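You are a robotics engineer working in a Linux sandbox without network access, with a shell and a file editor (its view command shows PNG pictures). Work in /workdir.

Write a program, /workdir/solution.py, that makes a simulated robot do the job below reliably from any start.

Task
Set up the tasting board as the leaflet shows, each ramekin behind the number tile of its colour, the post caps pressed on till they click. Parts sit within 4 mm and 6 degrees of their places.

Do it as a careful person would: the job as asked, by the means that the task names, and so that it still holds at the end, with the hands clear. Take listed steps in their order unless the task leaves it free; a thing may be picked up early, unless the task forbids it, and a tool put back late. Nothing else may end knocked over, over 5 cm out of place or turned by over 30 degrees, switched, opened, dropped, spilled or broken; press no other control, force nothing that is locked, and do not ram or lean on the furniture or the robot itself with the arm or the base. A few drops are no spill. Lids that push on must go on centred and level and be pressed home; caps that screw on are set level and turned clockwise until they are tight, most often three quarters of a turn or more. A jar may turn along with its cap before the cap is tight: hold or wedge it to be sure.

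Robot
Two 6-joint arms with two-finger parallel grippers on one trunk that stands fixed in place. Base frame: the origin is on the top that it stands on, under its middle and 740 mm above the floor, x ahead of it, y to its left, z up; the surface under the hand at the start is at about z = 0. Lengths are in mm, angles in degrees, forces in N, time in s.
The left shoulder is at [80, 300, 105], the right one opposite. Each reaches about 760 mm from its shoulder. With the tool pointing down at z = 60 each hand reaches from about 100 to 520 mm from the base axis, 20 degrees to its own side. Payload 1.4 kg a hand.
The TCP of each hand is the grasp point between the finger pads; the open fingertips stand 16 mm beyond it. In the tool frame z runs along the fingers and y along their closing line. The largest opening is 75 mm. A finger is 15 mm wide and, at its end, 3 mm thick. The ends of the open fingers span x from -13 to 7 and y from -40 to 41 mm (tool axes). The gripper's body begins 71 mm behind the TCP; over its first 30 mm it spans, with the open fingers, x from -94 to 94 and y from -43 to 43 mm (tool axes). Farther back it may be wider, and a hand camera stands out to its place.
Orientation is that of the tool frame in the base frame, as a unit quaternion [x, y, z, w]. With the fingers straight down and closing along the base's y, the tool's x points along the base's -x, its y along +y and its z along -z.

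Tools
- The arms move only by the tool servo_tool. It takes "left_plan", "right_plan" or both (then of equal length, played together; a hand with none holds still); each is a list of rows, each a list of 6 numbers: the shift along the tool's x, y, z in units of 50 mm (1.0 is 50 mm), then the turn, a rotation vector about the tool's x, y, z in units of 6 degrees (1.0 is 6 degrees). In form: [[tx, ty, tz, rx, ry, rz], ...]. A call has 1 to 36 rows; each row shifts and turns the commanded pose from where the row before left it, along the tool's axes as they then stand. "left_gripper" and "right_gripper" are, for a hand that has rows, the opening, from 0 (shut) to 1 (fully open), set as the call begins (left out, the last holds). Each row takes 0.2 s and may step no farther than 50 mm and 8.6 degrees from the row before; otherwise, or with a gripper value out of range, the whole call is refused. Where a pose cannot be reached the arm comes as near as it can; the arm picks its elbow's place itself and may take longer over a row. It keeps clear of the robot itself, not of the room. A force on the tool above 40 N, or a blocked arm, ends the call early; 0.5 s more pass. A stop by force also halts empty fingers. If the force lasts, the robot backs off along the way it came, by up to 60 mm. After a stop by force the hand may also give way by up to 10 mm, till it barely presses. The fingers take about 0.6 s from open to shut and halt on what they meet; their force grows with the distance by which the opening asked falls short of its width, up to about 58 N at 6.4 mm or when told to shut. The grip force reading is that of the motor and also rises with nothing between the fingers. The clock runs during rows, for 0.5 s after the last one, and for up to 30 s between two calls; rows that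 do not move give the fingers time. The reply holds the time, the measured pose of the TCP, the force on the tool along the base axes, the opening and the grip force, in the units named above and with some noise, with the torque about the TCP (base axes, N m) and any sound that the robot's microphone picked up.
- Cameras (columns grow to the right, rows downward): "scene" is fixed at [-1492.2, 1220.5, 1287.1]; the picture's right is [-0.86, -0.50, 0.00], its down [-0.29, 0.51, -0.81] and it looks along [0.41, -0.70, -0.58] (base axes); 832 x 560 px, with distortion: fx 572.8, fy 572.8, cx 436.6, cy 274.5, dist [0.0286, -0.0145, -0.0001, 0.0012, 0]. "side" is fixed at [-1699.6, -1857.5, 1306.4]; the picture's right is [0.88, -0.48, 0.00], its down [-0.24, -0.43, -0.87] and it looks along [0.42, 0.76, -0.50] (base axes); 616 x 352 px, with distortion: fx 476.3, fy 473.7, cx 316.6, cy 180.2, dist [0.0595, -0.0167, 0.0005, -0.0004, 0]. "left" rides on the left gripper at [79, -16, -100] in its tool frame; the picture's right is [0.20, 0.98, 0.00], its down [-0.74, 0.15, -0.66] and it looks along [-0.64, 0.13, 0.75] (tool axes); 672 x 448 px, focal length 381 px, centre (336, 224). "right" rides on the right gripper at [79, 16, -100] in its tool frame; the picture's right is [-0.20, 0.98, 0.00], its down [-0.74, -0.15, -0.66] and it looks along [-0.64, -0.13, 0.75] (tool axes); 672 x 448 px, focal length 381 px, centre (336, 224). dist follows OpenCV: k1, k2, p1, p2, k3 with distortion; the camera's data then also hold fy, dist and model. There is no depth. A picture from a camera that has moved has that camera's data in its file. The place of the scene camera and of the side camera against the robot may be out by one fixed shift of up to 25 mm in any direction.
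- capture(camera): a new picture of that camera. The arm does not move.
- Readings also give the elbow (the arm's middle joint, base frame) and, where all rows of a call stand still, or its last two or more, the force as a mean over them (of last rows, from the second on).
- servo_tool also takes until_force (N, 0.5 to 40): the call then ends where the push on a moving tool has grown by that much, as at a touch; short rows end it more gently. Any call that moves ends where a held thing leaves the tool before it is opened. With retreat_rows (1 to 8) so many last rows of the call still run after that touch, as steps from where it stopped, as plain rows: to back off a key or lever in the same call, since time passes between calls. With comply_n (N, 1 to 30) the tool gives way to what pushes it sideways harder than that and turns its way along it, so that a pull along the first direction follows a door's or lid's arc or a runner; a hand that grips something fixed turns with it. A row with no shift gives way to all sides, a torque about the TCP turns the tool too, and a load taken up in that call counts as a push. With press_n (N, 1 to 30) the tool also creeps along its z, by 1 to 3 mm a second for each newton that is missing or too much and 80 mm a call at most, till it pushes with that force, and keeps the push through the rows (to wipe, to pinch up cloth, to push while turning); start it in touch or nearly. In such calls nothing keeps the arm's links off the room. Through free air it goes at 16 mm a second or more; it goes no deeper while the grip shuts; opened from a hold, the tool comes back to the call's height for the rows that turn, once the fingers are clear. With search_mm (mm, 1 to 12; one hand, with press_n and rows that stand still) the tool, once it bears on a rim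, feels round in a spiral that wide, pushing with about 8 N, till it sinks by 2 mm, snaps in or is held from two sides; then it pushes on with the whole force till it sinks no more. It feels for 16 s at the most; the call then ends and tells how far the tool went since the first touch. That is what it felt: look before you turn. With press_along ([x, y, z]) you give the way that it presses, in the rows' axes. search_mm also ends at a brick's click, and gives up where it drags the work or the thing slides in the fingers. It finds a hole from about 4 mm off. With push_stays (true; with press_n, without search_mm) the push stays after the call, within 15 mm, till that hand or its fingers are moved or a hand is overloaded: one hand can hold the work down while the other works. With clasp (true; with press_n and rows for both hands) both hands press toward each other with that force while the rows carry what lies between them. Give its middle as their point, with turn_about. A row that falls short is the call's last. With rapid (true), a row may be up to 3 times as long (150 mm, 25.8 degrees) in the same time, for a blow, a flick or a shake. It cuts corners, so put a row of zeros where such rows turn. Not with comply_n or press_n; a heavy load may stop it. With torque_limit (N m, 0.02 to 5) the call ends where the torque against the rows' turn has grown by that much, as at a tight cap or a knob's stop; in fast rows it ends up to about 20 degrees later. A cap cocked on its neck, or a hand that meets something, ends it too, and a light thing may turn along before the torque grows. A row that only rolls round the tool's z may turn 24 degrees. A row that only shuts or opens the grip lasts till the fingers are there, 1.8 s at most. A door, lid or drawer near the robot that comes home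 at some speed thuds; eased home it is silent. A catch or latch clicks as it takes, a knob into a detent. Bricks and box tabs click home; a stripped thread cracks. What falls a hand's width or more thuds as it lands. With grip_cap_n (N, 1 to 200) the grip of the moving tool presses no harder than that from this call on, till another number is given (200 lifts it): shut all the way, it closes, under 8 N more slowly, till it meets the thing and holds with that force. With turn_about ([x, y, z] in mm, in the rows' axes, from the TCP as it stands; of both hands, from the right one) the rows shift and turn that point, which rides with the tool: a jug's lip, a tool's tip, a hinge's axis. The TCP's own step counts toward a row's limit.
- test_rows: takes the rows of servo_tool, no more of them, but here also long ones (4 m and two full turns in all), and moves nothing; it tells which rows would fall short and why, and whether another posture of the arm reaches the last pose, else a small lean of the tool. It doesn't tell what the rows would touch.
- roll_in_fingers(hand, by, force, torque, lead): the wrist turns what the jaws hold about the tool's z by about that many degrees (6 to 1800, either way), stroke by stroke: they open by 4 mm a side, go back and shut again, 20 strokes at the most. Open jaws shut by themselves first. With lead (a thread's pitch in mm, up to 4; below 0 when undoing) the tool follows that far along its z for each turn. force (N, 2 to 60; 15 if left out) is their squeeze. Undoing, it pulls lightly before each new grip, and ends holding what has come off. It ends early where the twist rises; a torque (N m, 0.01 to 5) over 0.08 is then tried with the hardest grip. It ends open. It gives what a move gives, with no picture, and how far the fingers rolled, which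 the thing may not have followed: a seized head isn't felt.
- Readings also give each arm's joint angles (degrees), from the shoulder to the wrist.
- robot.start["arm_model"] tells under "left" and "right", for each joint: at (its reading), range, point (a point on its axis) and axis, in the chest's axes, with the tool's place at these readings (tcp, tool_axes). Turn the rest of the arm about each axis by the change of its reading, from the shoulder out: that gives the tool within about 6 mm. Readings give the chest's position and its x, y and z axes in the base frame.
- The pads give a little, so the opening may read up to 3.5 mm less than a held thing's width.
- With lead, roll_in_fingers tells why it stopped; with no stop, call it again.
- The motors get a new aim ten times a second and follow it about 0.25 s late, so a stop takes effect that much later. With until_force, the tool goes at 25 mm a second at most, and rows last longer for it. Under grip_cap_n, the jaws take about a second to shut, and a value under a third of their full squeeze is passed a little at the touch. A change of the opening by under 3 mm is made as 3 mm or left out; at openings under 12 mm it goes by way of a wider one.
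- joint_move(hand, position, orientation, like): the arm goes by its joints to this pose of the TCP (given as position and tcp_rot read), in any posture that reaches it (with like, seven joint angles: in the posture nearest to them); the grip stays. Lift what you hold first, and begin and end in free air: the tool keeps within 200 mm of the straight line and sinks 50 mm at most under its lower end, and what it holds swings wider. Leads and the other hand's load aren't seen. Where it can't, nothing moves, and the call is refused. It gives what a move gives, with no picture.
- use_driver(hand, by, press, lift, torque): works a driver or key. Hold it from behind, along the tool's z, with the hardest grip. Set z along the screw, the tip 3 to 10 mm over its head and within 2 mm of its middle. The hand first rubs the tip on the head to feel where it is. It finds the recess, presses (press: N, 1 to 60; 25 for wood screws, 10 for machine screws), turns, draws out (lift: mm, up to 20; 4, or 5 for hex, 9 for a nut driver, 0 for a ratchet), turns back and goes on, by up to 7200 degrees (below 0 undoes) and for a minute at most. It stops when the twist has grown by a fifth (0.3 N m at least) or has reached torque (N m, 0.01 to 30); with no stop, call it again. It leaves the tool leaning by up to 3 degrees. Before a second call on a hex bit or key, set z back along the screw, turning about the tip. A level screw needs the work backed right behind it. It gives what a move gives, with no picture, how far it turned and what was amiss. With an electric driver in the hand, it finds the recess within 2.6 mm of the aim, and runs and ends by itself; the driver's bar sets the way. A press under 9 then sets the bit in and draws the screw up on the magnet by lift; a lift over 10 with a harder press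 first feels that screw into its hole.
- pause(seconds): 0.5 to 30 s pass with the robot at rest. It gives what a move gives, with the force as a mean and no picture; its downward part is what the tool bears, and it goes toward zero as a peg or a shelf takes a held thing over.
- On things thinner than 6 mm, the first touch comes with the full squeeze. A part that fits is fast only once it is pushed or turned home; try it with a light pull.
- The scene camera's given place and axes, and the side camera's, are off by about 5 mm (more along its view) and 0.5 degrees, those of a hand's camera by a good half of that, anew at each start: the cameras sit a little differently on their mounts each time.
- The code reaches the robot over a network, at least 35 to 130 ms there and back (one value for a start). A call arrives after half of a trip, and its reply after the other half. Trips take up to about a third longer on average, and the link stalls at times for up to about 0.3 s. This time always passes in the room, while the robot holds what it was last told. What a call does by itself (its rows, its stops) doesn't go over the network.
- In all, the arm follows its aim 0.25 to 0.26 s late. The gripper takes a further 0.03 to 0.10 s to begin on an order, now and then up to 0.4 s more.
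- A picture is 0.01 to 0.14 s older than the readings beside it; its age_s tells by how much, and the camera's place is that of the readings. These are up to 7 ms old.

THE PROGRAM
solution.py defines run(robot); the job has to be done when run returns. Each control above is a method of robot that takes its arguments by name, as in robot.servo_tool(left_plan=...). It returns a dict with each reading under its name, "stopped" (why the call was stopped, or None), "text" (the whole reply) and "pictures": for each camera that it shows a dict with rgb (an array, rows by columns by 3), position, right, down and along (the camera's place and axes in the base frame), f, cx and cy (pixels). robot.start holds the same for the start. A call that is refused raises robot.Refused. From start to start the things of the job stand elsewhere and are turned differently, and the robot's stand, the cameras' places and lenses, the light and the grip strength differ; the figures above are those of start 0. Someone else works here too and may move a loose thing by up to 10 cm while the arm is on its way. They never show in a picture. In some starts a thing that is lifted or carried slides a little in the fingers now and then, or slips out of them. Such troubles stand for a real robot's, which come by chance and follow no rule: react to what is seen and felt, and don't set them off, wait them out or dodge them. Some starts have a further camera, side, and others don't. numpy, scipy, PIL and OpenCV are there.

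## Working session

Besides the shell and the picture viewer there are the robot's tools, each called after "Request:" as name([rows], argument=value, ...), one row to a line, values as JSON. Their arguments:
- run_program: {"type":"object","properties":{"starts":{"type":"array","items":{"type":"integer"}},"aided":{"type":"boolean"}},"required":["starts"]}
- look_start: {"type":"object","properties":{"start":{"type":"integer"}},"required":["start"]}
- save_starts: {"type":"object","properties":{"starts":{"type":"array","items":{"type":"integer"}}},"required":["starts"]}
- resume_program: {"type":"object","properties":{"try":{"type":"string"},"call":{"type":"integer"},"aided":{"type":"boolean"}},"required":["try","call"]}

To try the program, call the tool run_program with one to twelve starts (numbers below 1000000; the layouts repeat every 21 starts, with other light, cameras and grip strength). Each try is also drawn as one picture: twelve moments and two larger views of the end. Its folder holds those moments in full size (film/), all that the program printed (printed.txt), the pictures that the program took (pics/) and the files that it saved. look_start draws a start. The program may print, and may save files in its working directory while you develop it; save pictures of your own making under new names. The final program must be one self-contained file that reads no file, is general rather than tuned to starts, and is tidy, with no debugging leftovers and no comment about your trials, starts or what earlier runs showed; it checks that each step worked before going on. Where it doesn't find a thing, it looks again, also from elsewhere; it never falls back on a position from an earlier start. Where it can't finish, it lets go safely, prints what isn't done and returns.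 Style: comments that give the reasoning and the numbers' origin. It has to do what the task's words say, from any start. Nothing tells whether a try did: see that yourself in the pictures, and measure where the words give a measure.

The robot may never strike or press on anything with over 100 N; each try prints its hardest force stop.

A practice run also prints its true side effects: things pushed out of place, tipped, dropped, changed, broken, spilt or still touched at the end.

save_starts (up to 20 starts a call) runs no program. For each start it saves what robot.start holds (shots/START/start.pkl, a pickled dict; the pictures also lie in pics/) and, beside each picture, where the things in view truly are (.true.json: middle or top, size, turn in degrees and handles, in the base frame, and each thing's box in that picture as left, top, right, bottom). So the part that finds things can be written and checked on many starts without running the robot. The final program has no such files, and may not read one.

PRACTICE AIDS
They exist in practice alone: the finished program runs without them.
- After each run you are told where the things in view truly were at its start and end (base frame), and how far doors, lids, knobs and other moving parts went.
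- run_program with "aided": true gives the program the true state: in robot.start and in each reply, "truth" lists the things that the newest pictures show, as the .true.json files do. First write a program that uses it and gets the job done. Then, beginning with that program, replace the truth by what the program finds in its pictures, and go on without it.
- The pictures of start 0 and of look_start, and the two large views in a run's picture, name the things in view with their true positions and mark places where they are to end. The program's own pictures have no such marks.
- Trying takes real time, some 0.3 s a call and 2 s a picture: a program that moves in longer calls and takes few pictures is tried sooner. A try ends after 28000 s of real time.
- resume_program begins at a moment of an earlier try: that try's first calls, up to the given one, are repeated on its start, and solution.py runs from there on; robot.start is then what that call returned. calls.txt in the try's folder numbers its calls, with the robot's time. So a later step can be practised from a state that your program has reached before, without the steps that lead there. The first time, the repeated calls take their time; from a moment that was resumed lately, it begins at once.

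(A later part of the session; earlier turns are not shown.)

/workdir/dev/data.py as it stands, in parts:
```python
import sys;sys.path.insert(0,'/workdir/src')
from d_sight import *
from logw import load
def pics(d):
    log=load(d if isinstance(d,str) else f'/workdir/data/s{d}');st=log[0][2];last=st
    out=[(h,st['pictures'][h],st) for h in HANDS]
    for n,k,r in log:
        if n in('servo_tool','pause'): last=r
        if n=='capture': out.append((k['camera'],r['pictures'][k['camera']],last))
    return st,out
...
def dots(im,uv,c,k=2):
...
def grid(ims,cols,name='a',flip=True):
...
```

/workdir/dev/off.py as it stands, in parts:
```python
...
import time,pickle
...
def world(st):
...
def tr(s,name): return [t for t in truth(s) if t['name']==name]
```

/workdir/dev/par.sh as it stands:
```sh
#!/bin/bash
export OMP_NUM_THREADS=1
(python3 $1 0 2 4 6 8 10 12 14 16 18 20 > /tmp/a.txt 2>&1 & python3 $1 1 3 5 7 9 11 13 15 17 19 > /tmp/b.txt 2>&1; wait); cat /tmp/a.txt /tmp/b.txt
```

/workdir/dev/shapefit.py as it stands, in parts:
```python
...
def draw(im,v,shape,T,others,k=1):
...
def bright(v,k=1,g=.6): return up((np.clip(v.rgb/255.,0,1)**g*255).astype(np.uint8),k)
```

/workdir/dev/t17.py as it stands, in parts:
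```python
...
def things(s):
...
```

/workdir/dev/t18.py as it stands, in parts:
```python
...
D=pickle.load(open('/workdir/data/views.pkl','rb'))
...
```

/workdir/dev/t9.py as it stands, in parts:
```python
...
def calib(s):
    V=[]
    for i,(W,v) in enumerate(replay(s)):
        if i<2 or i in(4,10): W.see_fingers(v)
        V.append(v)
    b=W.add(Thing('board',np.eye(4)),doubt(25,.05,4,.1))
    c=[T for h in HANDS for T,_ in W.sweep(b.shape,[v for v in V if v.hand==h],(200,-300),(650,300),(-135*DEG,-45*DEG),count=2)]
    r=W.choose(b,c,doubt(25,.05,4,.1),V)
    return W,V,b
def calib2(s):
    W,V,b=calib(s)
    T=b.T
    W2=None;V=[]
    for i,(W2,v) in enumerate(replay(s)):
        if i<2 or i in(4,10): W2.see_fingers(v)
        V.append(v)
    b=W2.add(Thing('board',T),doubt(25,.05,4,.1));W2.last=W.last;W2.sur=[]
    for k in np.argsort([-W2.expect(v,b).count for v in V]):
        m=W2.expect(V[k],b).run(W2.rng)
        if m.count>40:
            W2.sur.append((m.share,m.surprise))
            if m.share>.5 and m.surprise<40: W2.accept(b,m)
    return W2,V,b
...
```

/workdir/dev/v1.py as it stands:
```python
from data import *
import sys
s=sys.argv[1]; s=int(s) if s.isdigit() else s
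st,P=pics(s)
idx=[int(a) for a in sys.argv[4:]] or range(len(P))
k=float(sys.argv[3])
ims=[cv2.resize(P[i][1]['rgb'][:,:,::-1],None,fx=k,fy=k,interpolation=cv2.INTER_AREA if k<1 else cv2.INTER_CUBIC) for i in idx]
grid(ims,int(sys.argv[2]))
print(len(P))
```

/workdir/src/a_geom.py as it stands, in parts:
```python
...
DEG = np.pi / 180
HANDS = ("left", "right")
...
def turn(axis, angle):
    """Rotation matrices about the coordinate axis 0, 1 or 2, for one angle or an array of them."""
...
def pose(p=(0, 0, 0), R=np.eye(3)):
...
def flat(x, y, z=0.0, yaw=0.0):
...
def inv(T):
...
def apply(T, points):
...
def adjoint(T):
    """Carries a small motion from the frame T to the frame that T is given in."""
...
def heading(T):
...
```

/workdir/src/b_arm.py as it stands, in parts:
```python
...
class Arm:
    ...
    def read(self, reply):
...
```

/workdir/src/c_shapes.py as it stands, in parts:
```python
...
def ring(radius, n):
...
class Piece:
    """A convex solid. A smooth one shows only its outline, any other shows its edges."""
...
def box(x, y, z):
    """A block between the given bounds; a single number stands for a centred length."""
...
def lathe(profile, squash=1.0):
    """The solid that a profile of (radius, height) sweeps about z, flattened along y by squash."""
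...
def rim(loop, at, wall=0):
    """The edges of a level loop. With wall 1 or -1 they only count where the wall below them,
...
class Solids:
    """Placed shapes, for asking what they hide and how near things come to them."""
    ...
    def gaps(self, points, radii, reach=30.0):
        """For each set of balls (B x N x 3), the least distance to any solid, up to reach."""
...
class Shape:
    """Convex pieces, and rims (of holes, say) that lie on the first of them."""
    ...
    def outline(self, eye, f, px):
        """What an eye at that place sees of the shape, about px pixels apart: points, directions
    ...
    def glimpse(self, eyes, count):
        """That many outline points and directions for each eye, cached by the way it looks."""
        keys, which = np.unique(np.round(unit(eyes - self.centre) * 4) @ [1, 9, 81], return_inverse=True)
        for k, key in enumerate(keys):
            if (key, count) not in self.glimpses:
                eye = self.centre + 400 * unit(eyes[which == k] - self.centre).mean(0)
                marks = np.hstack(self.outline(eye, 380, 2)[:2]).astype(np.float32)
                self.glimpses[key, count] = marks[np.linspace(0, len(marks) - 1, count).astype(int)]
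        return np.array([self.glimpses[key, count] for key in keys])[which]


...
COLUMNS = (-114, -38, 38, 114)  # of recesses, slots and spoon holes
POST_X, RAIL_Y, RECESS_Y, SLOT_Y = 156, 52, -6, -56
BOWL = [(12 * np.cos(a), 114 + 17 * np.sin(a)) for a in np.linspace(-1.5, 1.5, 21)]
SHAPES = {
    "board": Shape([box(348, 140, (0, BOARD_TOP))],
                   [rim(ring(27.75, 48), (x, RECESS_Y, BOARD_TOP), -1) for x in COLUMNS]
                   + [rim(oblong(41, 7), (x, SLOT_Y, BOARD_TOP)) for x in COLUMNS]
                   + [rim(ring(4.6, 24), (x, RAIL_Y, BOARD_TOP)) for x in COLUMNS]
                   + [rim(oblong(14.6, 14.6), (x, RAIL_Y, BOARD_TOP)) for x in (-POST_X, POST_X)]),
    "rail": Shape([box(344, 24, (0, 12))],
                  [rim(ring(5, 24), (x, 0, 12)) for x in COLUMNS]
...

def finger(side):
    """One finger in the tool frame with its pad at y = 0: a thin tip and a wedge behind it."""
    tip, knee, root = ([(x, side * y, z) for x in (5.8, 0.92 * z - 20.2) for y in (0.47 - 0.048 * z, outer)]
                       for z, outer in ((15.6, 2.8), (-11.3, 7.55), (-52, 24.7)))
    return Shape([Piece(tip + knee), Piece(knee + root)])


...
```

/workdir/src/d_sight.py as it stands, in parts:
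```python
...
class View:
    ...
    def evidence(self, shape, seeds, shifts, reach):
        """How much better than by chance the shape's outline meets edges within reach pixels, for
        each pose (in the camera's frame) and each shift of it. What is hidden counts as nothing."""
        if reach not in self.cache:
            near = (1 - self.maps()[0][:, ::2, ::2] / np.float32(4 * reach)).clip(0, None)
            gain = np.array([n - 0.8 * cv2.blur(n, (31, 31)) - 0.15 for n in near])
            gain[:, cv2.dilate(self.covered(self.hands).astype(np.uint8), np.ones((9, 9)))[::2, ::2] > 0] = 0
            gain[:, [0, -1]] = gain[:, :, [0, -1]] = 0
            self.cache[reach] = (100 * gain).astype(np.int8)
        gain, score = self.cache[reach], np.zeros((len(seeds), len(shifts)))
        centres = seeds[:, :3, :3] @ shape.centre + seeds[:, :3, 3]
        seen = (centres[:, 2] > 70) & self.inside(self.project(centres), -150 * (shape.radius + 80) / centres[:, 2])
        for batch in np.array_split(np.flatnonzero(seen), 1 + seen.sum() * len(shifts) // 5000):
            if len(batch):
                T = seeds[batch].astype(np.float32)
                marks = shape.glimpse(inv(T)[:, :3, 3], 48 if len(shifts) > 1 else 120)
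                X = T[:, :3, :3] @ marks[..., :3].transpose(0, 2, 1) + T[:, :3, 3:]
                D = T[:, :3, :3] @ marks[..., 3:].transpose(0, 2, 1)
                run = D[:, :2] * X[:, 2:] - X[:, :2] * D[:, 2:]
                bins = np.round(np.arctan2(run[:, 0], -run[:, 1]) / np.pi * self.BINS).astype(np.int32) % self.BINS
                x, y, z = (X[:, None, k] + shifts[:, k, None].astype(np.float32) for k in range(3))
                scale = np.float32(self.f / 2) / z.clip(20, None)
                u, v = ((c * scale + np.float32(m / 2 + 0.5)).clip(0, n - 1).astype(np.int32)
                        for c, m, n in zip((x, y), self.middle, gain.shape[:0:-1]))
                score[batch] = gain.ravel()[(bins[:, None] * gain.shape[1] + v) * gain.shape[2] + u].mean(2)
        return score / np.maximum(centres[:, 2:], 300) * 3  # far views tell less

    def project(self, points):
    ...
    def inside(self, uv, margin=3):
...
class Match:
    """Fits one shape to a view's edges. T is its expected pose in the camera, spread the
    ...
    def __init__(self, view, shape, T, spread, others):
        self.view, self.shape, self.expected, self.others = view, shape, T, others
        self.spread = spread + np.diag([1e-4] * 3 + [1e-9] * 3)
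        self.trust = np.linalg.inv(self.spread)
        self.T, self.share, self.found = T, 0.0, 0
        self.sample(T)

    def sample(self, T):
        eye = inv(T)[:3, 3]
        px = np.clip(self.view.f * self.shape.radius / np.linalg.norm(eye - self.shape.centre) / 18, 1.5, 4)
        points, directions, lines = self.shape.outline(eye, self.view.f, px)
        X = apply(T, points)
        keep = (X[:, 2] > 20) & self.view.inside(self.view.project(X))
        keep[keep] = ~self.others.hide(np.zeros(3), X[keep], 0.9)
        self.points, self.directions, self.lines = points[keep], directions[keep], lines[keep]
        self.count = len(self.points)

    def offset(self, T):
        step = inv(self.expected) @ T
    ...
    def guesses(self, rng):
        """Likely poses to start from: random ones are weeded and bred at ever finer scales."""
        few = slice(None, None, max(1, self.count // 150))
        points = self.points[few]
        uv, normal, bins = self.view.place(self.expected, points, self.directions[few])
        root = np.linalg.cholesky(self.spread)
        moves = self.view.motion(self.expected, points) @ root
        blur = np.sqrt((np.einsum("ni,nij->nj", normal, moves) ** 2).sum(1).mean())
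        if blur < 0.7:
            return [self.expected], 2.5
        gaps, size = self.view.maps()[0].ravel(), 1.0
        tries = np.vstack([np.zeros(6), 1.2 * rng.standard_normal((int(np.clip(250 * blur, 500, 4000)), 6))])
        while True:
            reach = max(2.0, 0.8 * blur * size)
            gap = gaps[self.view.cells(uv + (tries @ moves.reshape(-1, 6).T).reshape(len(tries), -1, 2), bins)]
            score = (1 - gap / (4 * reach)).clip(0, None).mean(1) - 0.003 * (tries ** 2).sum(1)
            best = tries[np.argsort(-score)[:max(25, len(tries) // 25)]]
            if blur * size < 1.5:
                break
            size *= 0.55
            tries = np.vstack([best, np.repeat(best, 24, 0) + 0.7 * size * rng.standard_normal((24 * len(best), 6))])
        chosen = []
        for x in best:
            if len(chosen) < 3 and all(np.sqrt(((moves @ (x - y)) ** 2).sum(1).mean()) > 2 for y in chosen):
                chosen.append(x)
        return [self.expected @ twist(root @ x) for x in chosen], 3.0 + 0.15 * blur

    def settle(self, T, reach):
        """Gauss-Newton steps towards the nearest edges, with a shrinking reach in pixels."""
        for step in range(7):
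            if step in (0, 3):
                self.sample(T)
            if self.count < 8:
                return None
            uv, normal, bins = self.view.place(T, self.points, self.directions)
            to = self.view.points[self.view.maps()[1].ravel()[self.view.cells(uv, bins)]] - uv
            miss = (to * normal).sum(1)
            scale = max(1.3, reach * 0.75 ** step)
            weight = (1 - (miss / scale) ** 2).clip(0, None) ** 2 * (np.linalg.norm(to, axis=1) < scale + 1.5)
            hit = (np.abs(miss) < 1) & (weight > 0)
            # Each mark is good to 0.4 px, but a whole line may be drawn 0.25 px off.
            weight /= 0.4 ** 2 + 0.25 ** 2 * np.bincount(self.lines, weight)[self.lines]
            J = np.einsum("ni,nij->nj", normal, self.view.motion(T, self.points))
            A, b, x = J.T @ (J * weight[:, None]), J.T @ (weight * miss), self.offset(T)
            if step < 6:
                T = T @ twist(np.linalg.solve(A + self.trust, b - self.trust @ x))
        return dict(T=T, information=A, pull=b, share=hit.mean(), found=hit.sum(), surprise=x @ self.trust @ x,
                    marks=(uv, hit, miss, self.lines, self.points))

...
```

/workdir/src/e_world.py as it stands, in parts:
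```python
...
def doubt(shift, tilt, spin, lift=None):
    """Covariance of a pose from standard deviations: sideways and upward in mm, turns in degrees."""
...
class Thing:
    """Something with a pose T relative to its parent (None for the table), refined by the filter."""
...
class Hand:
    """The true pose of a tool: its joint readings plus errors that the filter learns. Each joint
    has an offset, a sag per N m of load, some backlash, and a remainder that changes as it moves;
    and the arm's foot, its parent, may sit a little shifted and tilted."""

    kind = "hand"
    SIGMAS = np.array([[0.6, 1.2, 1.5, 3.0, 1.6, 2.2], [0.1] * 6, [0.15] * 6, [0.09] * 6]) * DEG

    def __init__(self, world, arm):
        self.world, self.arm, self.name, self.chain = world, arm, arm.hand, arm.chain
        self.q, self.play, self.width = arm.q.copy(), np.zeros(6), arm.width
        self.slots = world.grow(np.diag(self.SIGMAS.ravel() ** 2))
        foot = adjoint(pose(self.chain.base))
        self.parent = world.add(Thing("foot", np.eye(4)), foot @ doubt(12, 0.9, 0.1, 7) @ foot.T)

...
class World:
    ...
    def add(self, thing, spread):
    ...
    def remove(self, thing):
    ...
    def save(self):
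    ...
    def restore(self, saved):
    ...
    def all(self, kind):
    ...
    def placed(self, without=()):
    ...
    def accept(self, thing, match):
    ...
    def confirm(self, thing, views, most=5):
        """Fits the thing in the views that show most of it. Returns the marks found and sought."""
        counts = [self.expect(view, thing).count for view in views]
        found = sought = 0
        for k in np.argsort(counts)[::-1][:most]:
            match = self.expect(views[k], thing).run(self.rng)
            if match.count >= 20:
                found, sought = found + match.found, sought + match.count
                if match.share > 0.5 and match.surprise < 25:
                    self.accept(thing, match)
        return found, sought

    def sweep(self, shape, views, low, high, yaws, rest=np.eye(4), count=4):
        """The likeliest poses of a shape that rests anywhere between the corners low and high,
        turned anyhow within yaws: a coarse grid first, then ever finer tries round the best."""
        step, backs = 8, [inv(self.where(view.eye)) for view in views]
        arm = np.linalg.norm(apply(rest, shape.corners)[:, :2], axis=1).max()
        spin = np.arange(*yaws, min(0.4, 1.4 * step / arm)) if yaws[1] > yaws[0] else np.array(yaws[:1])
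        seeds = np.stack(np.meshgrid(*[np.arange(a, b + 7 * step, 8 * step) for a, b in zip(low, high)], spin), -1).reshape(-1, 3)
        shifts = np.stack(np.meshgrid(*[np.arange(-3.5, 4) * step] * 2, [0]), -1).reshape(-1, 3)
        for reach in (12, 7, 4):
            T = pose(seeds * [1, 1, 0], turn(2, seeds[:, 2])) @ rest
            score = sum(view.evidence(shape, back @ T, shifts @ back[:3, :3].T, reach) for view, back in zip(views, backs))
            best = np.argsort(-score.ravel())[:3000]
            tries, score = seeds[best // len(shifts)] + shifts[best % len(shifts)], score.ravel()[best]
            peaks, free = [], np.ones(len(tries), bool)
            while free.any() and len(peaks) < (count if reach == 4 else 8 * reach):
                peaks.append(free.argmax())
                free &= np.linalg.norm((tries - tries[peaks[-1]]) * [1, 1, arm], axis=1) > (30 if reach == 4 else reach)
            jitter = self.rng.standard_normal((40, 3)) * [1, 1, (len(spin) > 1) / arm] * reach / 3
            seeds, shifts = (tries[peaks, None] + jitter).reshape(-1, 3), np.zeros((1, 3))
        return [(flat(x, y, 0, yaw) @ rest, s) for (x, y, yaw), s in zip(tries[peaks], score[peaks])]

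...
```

View /workdir/view/a.png

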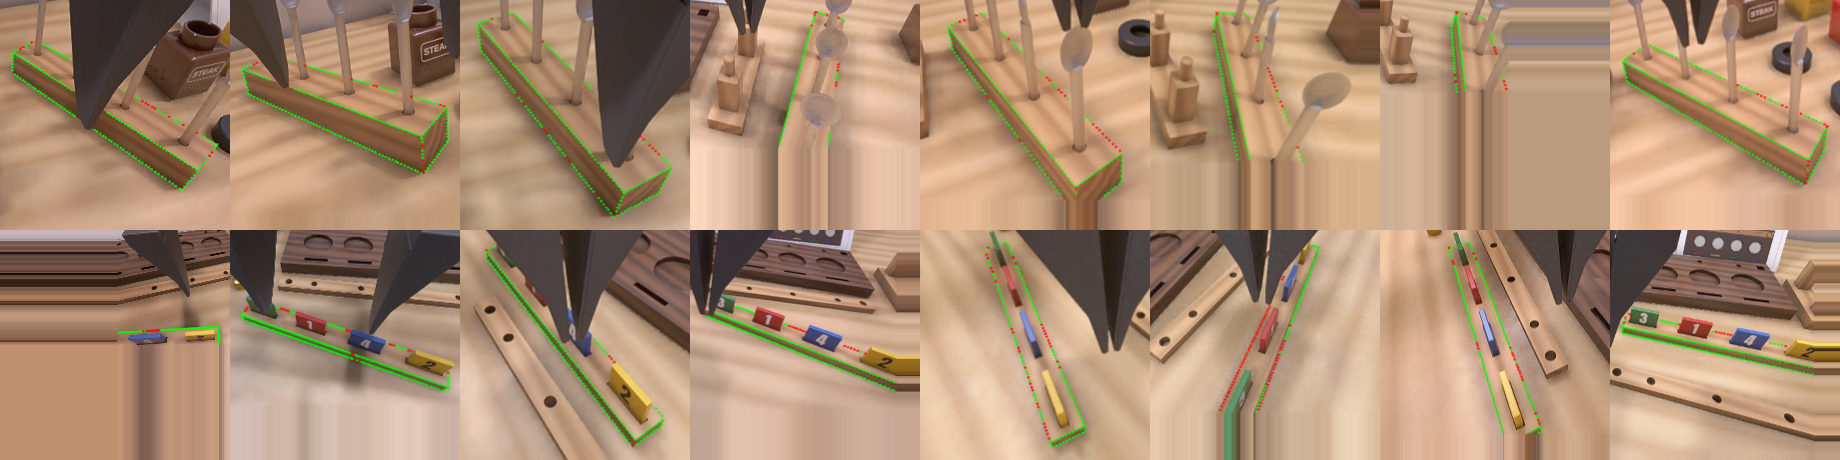

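```bash
cd /workdir/src; python3 - <<'E'
s=open('c_shapes.py').read()
i=s.index('    "rail": Shape(');j=s.index('def finger(side)')
s=s[:i]+'''    "rail": Shape([box(344, 24, (0.2, 11.8))],
                  [rim(ring(4.9, 24), (x, 0, 11.8)) for x in COLUMNS]
                  + [rim(ring(5.5, 24), (x, 0, 11.8)) for x in (-POST_X, POST_X)]),
    "post": Shape([box(19.7, 19.7, (14, 62.9)), box(13.8, 13.8, (0, 14.5)), lathe([(5, 62), (5, 84.6), (3.9, 85.8)])]),
    "cap": Shape([lathe([(10, 0), (10.3, 0.7), (10.3, 13), (9, 15.4), (5.5, 17.1), (0.1, 17.8)])]),
    "ramekin": Shape([lathe([(25.7, 0), (26.75, 1), (26.75, 33), (26, 34)])], [rim(ring(24.3, 48), (0, 0, 34))]),
    "spoon": Shape([lathe([(4, 0), (4, 100)]), lathe(BOWL, 0.23)]),
    "tile": Shape([box(39.4, 5.5, (0, 35.9))]),
    "post stand": Shape([box(115.7, 35.8, (0, 19.8))]),
    "spoon stand": Shape([box(224.3, 40, (0, 32))]),
    "tile stand": Shape([box(270.5, 29.8, (0, 13.6))]),
    "leaflet": Shape([Piece([(x, y + d, z) for x in (-210, 210) for y, z in ((0, 1), (126, 270)) for d in (0, 1)])]),
}
# Where the parts sit in their stands.
SEATS = {"post": [flat(x, 0, 6) for x in (-36, 36)],
         "spoon": [flat(x, 0, 5, np.pi / 2) for x in (-90, -30, 30, 90)],
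         "tile": [flat(x, 0, 5) for x in (-108, -36, 36, 108)]}
FULL = {kind + " stand": Shape(SHAPES[kind + " stand"].pieces + [Piece(apply(T, p.corners), p.smooth)
                                                               for T in seats for p in SHAPES[kind].pieces])
        for kind, seats in SEATS.items()}


'''+s[j:]
open('c_shapes.py','w').write(s)
e=open('e_world.py').read()
e=e.replace("[0.1] * 6, [0.15] * 6, [0.09] * 6]) * DEG","[0.08] * 6, [0.1] * 6, [0.08] * 6]) * DEG")
e=e.replace("        foot = adjoint(","        world.errors[self.slots[12:18]] = -0.1 * DEG  # a link lags behind its motor\n        foot = adjoint(")
open('e_world.py','w').write(e)
E
cd ../dev; cat > t20.py <<'E'
from t9 import *
from t17 import things
for s in map(int,sys.argv[1:]):
    W,V,b=calib(s);th=things(s);out=str(s)
    for kind,n,yaws in(('leaflet',1,(-135,-45)),('rail',1,(0,180)),('tile stand',1,(0,180)),('post stand',1,(0,180)),('spoon stand',1,(0,180)),('ramekin',4,(0,0)),('cap',2,(0,0))):
        t=time.time();sh=FULL.get(kind,SHAPES[kind])
        C=W.sweep(sh,V,(80,-550),(750,580),np.radians(yaws),count=n+2);t1=time.time()-t;res=[]
        for T,sc in C:
            x=W.add(Thing(kind,T,shape=sh),doubt(4,.1,2 if n==1 else .01,.3));sv=W.save();f,g=W.confirm(x,V);U=x.T;W.restore(sv);W.remove(x)
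            d=min([np.linalg.norm(U[:2,3]-A[:2,3]) for k,A in th if k==kind]+[999]);res.append((f-.5*g,f/max(g,1),g,d,sc,U))
        if kind=='leaflet': U=inv(b.T)@max(res,key=lambda r:r[0])[5];out+=' lf(%d,%d,%d)'%(*U[:2,3],heading(U)/DEG)
        out+='\n   %s %.0fs '%(kind[:6],t1)+' '.join('%.1f:%.2f/%d(%d)'%(r[4],*r[1:4]) for r in res)
        for r in sorted(res,key=lambda r:-r[0])[:n]: W.add(Thing(kind,r[5],shape=sh),doubt(1,.1,.3,.3))
    print(out)
E
(OMP_NUM_THREADS=1 python3 t20.py 0 4 > /tmp/a.txt & OMP_NUM_THREADS=1 python3 t20.py 7 17 >/tmp/b.txt; wait); cat /tmp/a.txt /tmp/b.txt
```

```text
0 lf(49,110,0)
   leafle 3s 0.7:0.69/689(999) 0.4:0.70/688(999) 0.3:0.68/524(999)
   rail 4s 1.9:0.95/1072(0) 1.2:0.76/1010(43) 1.1:0.68/1145(41)
   tile s 2s 0.8:0.85/819(0) 0.5:0.57/953(71) 0.4:0.69/697(72)
   post s 1s 1.0:0.88/910(1) 0.7:0.88/913(1) 0.3:0.37/1033(177)
   spoon  2s 0.8:0.88/1401(2) 0.4:0.55/1517(62) 0.3:0.72/1243(58)
   rameki 0s 2.4:0.79/861(2) 2.4:0.77/806(2) 2.2:0.78/916(2) 1.5:0.94/577(2) 0.4:0.43/610(129) 0.3:0.31/173(185)
   cap 0s 0.7:1.00/71(999) 0.7:1.00/98(999) 0.6:0.00/0(999) 0.5:0.00/0(999)
4 lf(-14,104,-2)
   leafle 2s 0.5:0.58/511(999) 0.4:0.57/367(999) 0.4:0.59/372(999)
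   rail 3s 1.4:0.93/966(5) 0.9:0.71/969(48) 0.9:0.72/991(35)
   tile s 2s 0.6:0.91/598(3) 0.3:0.67/585(26) 0.3:0.56/754(67)
   post s 1s 1.6:0.83/1115(4) 1.6:0.83/1112(3) 0.5:0.44/907(74)
   spoon  2s 0.7:0.80/1513(3) 0.4:0.59/1665(56) 0.4:0.62/1435(63)
   rameki 0s 1.8:0.70/669(6) 1.6:0.64/749(8) 1.2:0.69/572(7) 0.9:0.73/340(7) 0.4:0.39/574(135) 0.4:0.32/599(282)
   cap 0s 1.6:0.98/169(999) 1.2:1.00/143(999) 0.4:0.00/0(999) 0.4:0.00/0(999)
7 lf(-1,133,2)
   leafle 2s 1.0:0.85/835(999) 0.6:0.60/709(999) 0.5:0.58/690(999)
   rail 3s 0.7:0.82/779(360) 0.6:0.83/778(361) 0.6:0.81/799(364)
   tile s 3s 1.0:0.89/715(0) 0.6:0.70/579(73) 0.5:0.35/974(221)
   post s 1s 1.4:0.89/780(1) 1.2:0.89/784(1) 0.3:0.43/998(73)
   spoon  3s 1.2:0.90/1407(2) 0.8:0.67/1280(58) 0.6:0.68/1393(61)
   rameki 0s 2.2:0.79/945(2) 2.2:0.81/925(4) 1.1:0.89/422(2) 1.0:0.76/435(1) 0.6:0.42/537(348) 0.4:0.44/655(116)
   cap 0s 1.5:1.00/238(999) 1.1:1.00/101(999) 0.4:0.00/0(999) 0.4:0.00/0(999)
17 lf(-15,94,2)
   leafle 3s 0.6:0.72/448(999) 0.4:0.75/422(999) 0.2:0.39/475(999)
   rail 3s 2.0:0.95/1202(3) 1.3:0.74/1249(46) 1.3:0.77/1183(39)
   tile s 2s 0.8:0.87/815(2) 0.5:0.65/830(68) 0.4:0.58/845(76)
   post s 1s 0.9:0.80/1071(0) 0.1:0.22/461(392) 0.1:0.41/956(71)
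   spoon  3s 0.5:0.67/1342(1) 0.2:0.61/1210(62) 0.1:0.46/1507(60)
   rameki 0s 2.7:0.70/905(5) 1.7:0.67/759(8) 1.5:0.68/754(7) 1.2:0.67/644(5) 0.3:0.55/499(139) 0.2:0.49/502(867)
   cap 0s 2.3:0.98/279(999) 1.8:1.00/165(999) 0.5:0.60/50(999) 0.5:0.32/79(999)
```

```bash
cd /workdir/dev; python3 -c "
from off import *
print(tr(7,'spoon rail')[0]['centre'],tr(7,'number tile'))" | cut -c1-300; python3 v1.py 7 3 0.8 3 4 5 9 10 11
```

```text
[108.0, -41.0, 6.0] [{'name': 'number tile', 'centre': [210.0, 0.0, 23.0], 'size': [40.0, 6.0, 36.0], 'yaw': -98.0, 'tilt': 0, 'foot_top_z': [5.0, 41.0]}, {'name': 'number tile', 'centre': [190.0, -143.0, 23.0], 'size': [40.0, 6.0, 36.0], 'yaw': -98.0, 'tilt': 0, 'foot_top_z': [5.0, 41.0]}, {'name':
14
```

View /workdir/view/a.png

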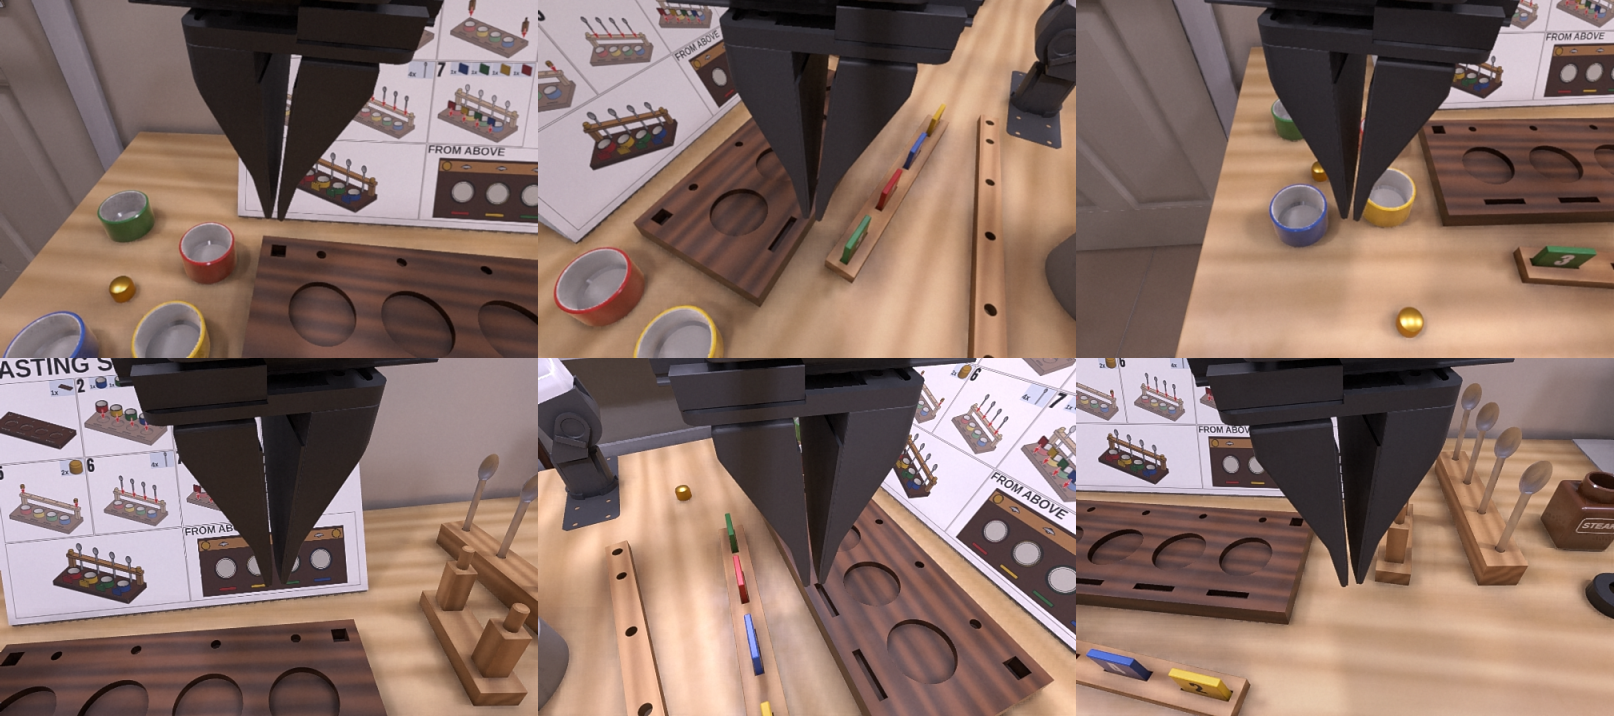

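```bash
cd /workdir/src; python3 - <<'E'
s=open('c_shapes.py').read()
s=s.replace('''                marks = np.hstack(self.outline(eye, 380, 2)[:2]).astype(np.float32)
                self.glimpses[key, count] = marks[np.linspace(0, len(marks) - 1, count).astype(int)]
''','''                points, directions, lines = self.outline(eye, 380, 2)
                run = np.cumsum(np.bincount(lines)[lines] ** -0.5)  # short lines tell the most
                chosen = np.searchsorted(run, (np.arange(count) + 0.5) / count * run[-1])
                self.glimpses[key, count] = np.hstack([points, directions])[chosen].astype(np.float32)
''')
open('c_shapes.py','w').write(s)
d=open('d_sight.py').read()
d=d.replace('''        self.count = len(self.points)
''','''        self.count = len(self.points)
        self.votes = np.minimum(1, 20 / np.bincount(self.lines)[self.lines])  # long lines fit too easily
''')
d=d.replace('''            score = (1 - gap / (4 * reach)).clip(0, None).mean(1) - 0.003''','''            score = (1 - gap / (4 * reach)).clip(0, None) @ self.votes[few] / self.votes[few].sum() - 0.003''')
d=d.replace('''share=hit.mean(), found=hit.sum(), surprise''','''found=self.votes @ hit, sought=self.votes.sum(),
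                    share=self.votes @ hit / self.votes.sum(), surprise''')
d=d.replace("self.T, self.share, self.found = T, 0.0, 0\n        self.sample(T)\n","self.sample(T)\n        self.T, self.share, self.found, self.sought = T, 0.0, 0, self.votes.sum()\n")
d=d.replace("        return score / np.maximum(centres[:, 2:], 300) * 3  # far views tell less","        worth = 300 / np.maximum(centres[:, 2], 300)  # far views tell less\n        return score * worth[:, None] / 100, worth * self.inside(self.project(centres)) * seen")
open('d_sight.py','w').write(d)
e=open('e_world.py').read()
e=e.replace("sought + match.count","sought + match.sought")
e=e.replace('''            score = sum(view.evidence(shape, back @ T, shifts @ back[:3, :3].T, reach) for view, back in zip(views, backs))
''','''            score, worth = 0, 1
            for view, back in zip(views, backs):
                more = view.evidence(shape, back @ T, shifts @ back[:3, :3].T, reach)
                score, worth = score + more[0], worth + more[1]
            score = score / np.sqrt(worth)[:, None]
''')
e=e.replace('''            peaks, free = [], np.ones(len(tries), bool)
''','''            middles = pose(tries * [1, 1, 0], turn(2, tries[:, 2])) @ rest @ np.append(shape.centre, 1)
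            peaks, free = [], taken.gaps(middles[:, None, :3], 0) > 0
''')
e=e.replace('''for view in views]
        arm =''','''for view in views]
        taken = Solids([item for item in self.placed() if item[1] is not shape or item[0].T is not None])
        arm =''')
e=e.replace("Solids([item for item in self.placed() if item[1] is not shape or item[0].T is not None])","Solids(self.placed())")
open('e_world.py','w').write(e)
E
cd ../dev; python3 - <<'E'
s=open('t9.py').read()
s=s.replace('''    b=W.add(Thing('board',np.eye(4)),doubt(25,.05,4,.1))
    c=[T for h in HANDS for T,_ in W.sweep(b.shape,''','''    c=[T for h in HANDS for T,_ in W.sweep(SHAPES['board'],''').replace("    r=W.choose","    b=W.add(Thing('board',np.eye(4)),doubt(25,.05,4,.1));r=W.choose").replace('W.sur.append','W2.sur.append').replace('W2.accept(b,m)','W2.accept(b,m)')
open('t9.py','w').write(s)
s=open('t20.py').read()
s=s.replace("""        out+='\\n   %s %.0fs '%(kind[:6],t1)+' '.join('%.1f:%.2f/%d(%d)'%(r[4],*r[1:4]) for r in res)
""","""        res.sort(key=lambda r:-r[0]);good=res[:n];rest=[r for r in res[n:] if all(np.linalg.norm(r[5][:2,3]-g[5][:2,3])>8 for g in good)]
        out+=' | %s %.2f(%s) %.2f'%(kind[:2],min(r[1] for r in good),'' if kind in('cap','leaflet') else '%d'%max(r[3] for r in good),max([r[1] for r in rest]+[0]))
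""")
open('t20.py','w').write(s)
E
time ./par.sh t20.py
```

```text
0 lf(45,89,0) | le 0.71() 0.67 | ra 0.96(0) 0.72 | ti 0.88(0) 0.70 | po 0.88(0) 0.28 | sp 0.86(1) 0.70 | ra 0.77(3) 0.53 | ca 1.00() 0.00
2 lf(-10,110,2) | le 0.57() 0.48 | ra 0.96(0) 0.70 | ti 0.90(0) 0.69 | po 0.87(2) 0.35 | sp 0.87(3) 0.53 | ra 0.72(3) 0.55 | ca 0.99() 0.65
4 lf(-10,107,-6) | le 0.57() 0.53 | ra 0.94(5) 0.59 | ti 0.88(4) 0.67 | po 0.83(4) 0.45 | sp 0.76(4) 0.59 | ra 0.66(8) 0.55 | ca 0.98() 0.58
6 lf(1,98,1) | le 0.66() 0.54 | ra 0.94(1) 0.73 | ti 0.86(999) 0.64 | po 0.88(0) 0.31 | sp 0.82(3) 0.67 | ra 0.63(5) 0.58 | ca 1.00() 0.50
8 lf(-2,103,-4) | le 0.68() 0.50 | ra 0.94(0) 0.65 | ti 0.85(0) 0.52 | po 0.89(0) 0.40 | sp 0.60(62) 0.58 | ra 0.77(1) 0.52 | ca 1.00() 0.55
10 lf(-28,104,0) | le 0.70() 0.55 | ra 0.92(1) 0.61 | ti 0.87(0) 0.67 | po 0.87(2) 0.60 | sp 0.86(3) 0.59 | ra 0.65(1) 0.58 | ca 1.00() 0.57
12 lf(11,96,2) | le 0.82() 0.82 | ra 0.88(1) 0.62 | ti 0.84(0) 0.62 | po 0.82(0) 0.39 | sp 0.76(1) 0.56 | ra 0.70(5) 0.50 | ca 0.97() 0.60
14 lf(-6,98,-2) | le 0.78() 0.56 | ra 0.88(0) 0.66 | ti 0.86(999) 0.67 | po 0.88(0) 0.57 | sp 0.87(0) 0.67 | ra 0.73(2) 0.56 | ca 1.00() 0.51
16 lf(-26,119,-1) | le 0.87() 0.54 | ra 0.92(0) 0.64 | ti 0.84(0) 0.67 | po 0.86(0) 0.35 | sp 0.72(0) 0.58 | ra 0.81(5) 0.57 | ca 1.00() 0.59
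18 lf(22,130,0) | le 0.70() 0.56 | ra 0.96(2) 0.63 | ti 0.88(1) 0.68 | po 0.89(0) 0.44 | sp 0.88(0) 0.69 | ra 0.78(4) 0.54 | ca 1.00() 0.61
20 lf(-3,109,2) | le 0.66() 0.52 | ra 0.96(2) 0.76 | ti 0.89(2) 0.67 | po 0.87(4) 0.52 | sp 0.86(5) 0.59 | ra 0.74(4) 0.54 | ca 1.00() 0.57
1 lf(7,129,3) | le 0.82() 0.76 | ra 0.92(1) 0.47 | ti 0.88(1) 0.60 | po 0.90(1) 0.60 | sp 0.90(3) 0.59 | ra 0.74(4) 0.55 | ca 1.00() 0.55
3 lf(-211,119,-9) | le 0.54() 0.52 | ra 0.95(4) 0.69 | ti 0.87(4) 0.74 | po 0.86(2) 0.36 | sp 0.76(1) 0.62 | ra 0.66(5) 0.54 | ca 0.99() 0.48
5 lf(21,100,-2) | le 0.74() 0.52 | ra 0.93(0) 0.75 | ti 0.86(999) 0.68 | po 0.87(1) 0.44 | sp 0.79(3) 0.58 | ra 0.77(3) 0.51 | ca 1.00() 0.51
7 lf(-1,133,2) | le 0.77() 0.62 | ra 0.94(2) 0.76 | ti 0.90(1) 0.55 | po 0.89(1) 0.62 | sp 0.90(1) 0.67 | ra 0.77(4) 0.53 | ca 1.00() 0.59
9 lf(9,104,0) | le 0.79() 0.55 | ra 0.82(1) 1.00 | ti 0.83(2) 0.69 | po 0.81(2) 0.37 | sp 0.82(3) 0.65 | ra 0.74(3) 0.53 | ca 1.00() 0.59
11 lf(20,95,0) | le 0.66() 0.51 | ra 0.95(2) 0.72 | ti 0.89(1) 0.67 | po 0.85(1) 0.41 | sp 0.84(3) 0.59 | ra 0.69(4) 0.54 | ca 1.00() 0.58
13 lf(2,89,2) | le 0.81() 0.56 | ra 0.88(1) 0.62 | ti 0.86(1) 0.57 | po 0.80(1) 0.48 | sp 0.42(975) 0.44 | ra 0.75(5) 0.58 | ca 0.99() 0.53
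15 lf(7,96,0) | le 0.83() 0.50 | ra 0.97(0) 0.72 | ti 0.92(1) 0.72 | po 0.87(1) 0.59 | sp 0.86(2) 0.67 | ra 0.73(3) 0.60 | ca 1.00() 0.60
17 lf(-17,103,1) | le 0.75() 0.50 | ra 0.94(3) 0.64 | ti 0.85(2) 0.60 | po 0.80(0) 0.34 | sp 0.61(1) 0.60 | ra 0.66(9) 0.49 | ca 0.98() 0.57
19 lf(72,118,-4) | le 0.64() 0.59 | ra 0.95(0) 0.65 | ti 0.90(1) 0.66 | po 0.87(1) 0.46 | sp 0.89(1) 0.66 | ra 0.80(3) 0.60 | ca 1.00() 0.55
real	4m18.151s
user	7m56.468s
sys	0m4.883s
```

```bash
cd /workdir/dev; python3 - <<'E'
from off import *
ims=[]
for s in(8,13,17):
    print([(t['centre'][:2],t['yaw'],t['tilt']) for t in tr(s,'tasting spoon')])
    st,P=pics(s);ims+=[cv2.resize(P[i][1]['rgb'][:,:,::-1],None,fx=.7,fy=.7,interpolation=cv2.INTER_AREA) for i in(1,11,12,13)]
grid(ims,4)
E
```

```text
[([255.0, -367.0], -63.0, 3), ([310.0, -341.0], -63.0, 0), ([363.0, -312.0], -63.0, 0), ([417.0, -288.0], -3.0, 4)]
[([363.0, -321.0], -78.0, 3), ([422.0, -302.0], -8.0, 4), ([480.0, -297.0], -78.0, 3), ([539.0, -285.0], -78.0, 3)]
[([279.0, -182.0], -116.0, 0), ([333.0, -209.0], -116.0, 0), ([386.0, -236.0], -116.0, 0), ([439.0, -266.0], -117.0, 4)]
```

View /workdir/view/a.png

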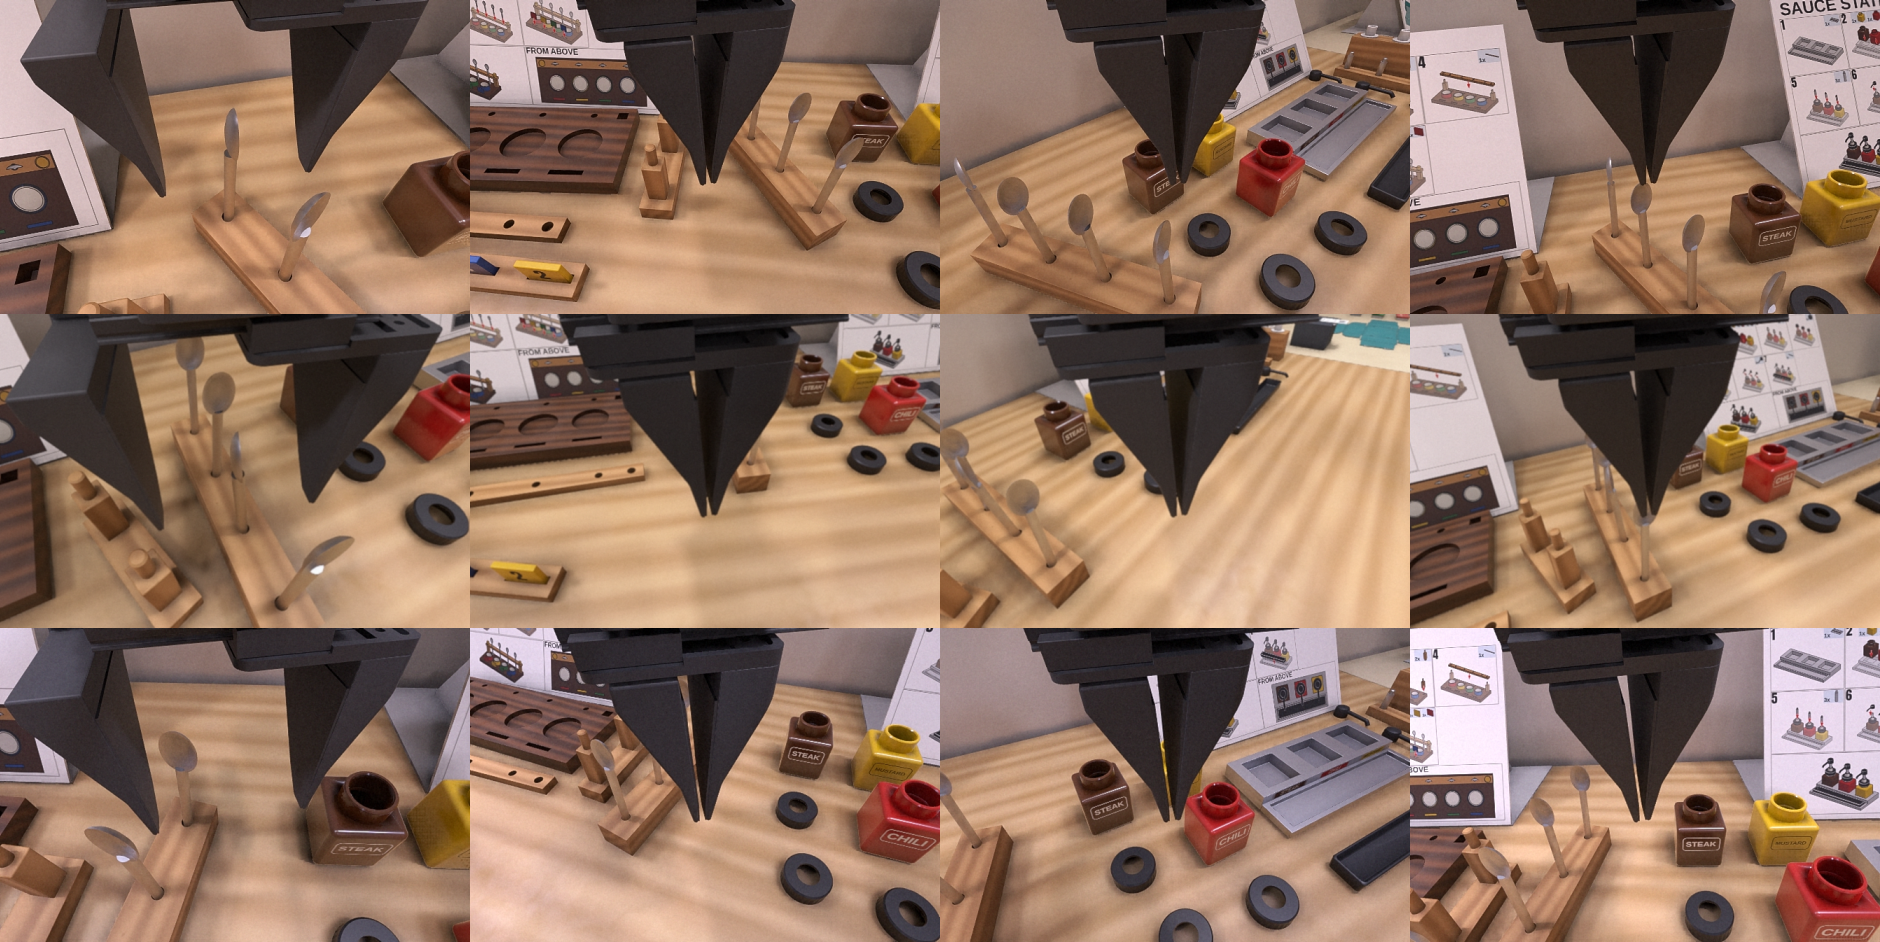

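```bash
cd /workdir/dev; cat > t21.py <<'E'
from t18 import *
s,V,th=D[0];Tb=th[0][1];rng=np.random.default_rng(0)
L=Tb@flat(48,95)
ims=[]
for i in(3,9,13):
    v=V[i];m=Match(v,SHAPES['leaflet'],inv(v.C)@L,doubt(4,.2,1,.5),Solids(v.hands+[(0,SHAPES['board'],inv(v.C)@Tb)])).run(rng);print(m.share,(inv(Tb)@v.C@m.T)[:3,3])
    u,t=np.meshgrid(np.arange(-230,230,.75),np.arange(200,-10,-.75));X=np.stack([u,t*126/297,1+t*269/297],-1)
    uv=v.project(apply(m.T,X.reshape(-1,3))).reshape(*u.shape,2).astype(np.float32);ims.append(cv2.remap(v.rgb[:,:,::-1],uv[...,0],uv[...,1],cv2.INTER_LINEAR))
a=np.hstack(ims)
s,V,th=D[-1];row=[]
for v in V[14:]:
  for k,T in th:
    A=inv(v.C)@T;c=apply(A,[0,0,25])
    if k=='ramekin' and 100<c[2] and np.linalg.norm(c)<290 and v.inside(v.project(c),50) and len(row)<4:
        m=Match(v,SHAPES[k],A,doubt(3,.3,.1,1),Solids(v.hands)).run(rng)
        if m.count<120: continue
        im=bright(v,4,.8)
        for p in (v.points+.5)*4-.5: im[int(p[1]+.5),int(p[0]+.5)]=(255,255,0)
        draw(im,v,SHAPES[k],m.T,m.others,4);row.append(cv2.getRectSubPix(im,(460,460),tuple(float(x) for x in 4*v.project(c)))[::-1,::-1])
b=np.hstack(row);w=max(a.shape[1],b.shape[1]);P=lambda x:np.pad(x,((0,0),(0,w-x.shape[1]),(0,0)))
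cv2.imwrite('../view/a.png',np.vstack([P(a),P(b)]))
E
OMP_NUM_THREADS=1 python3 t21.py
```

```text
0.7463002114164908 [46.5534346  99.65562982  0.47909386]
0.0 [ 4.80000000e+01  9.50000000e+01 -5.68434189e-14]
0.8000000000000003 [4.74906758e+01 9.72627147e+01 5.50759441e-02]
```

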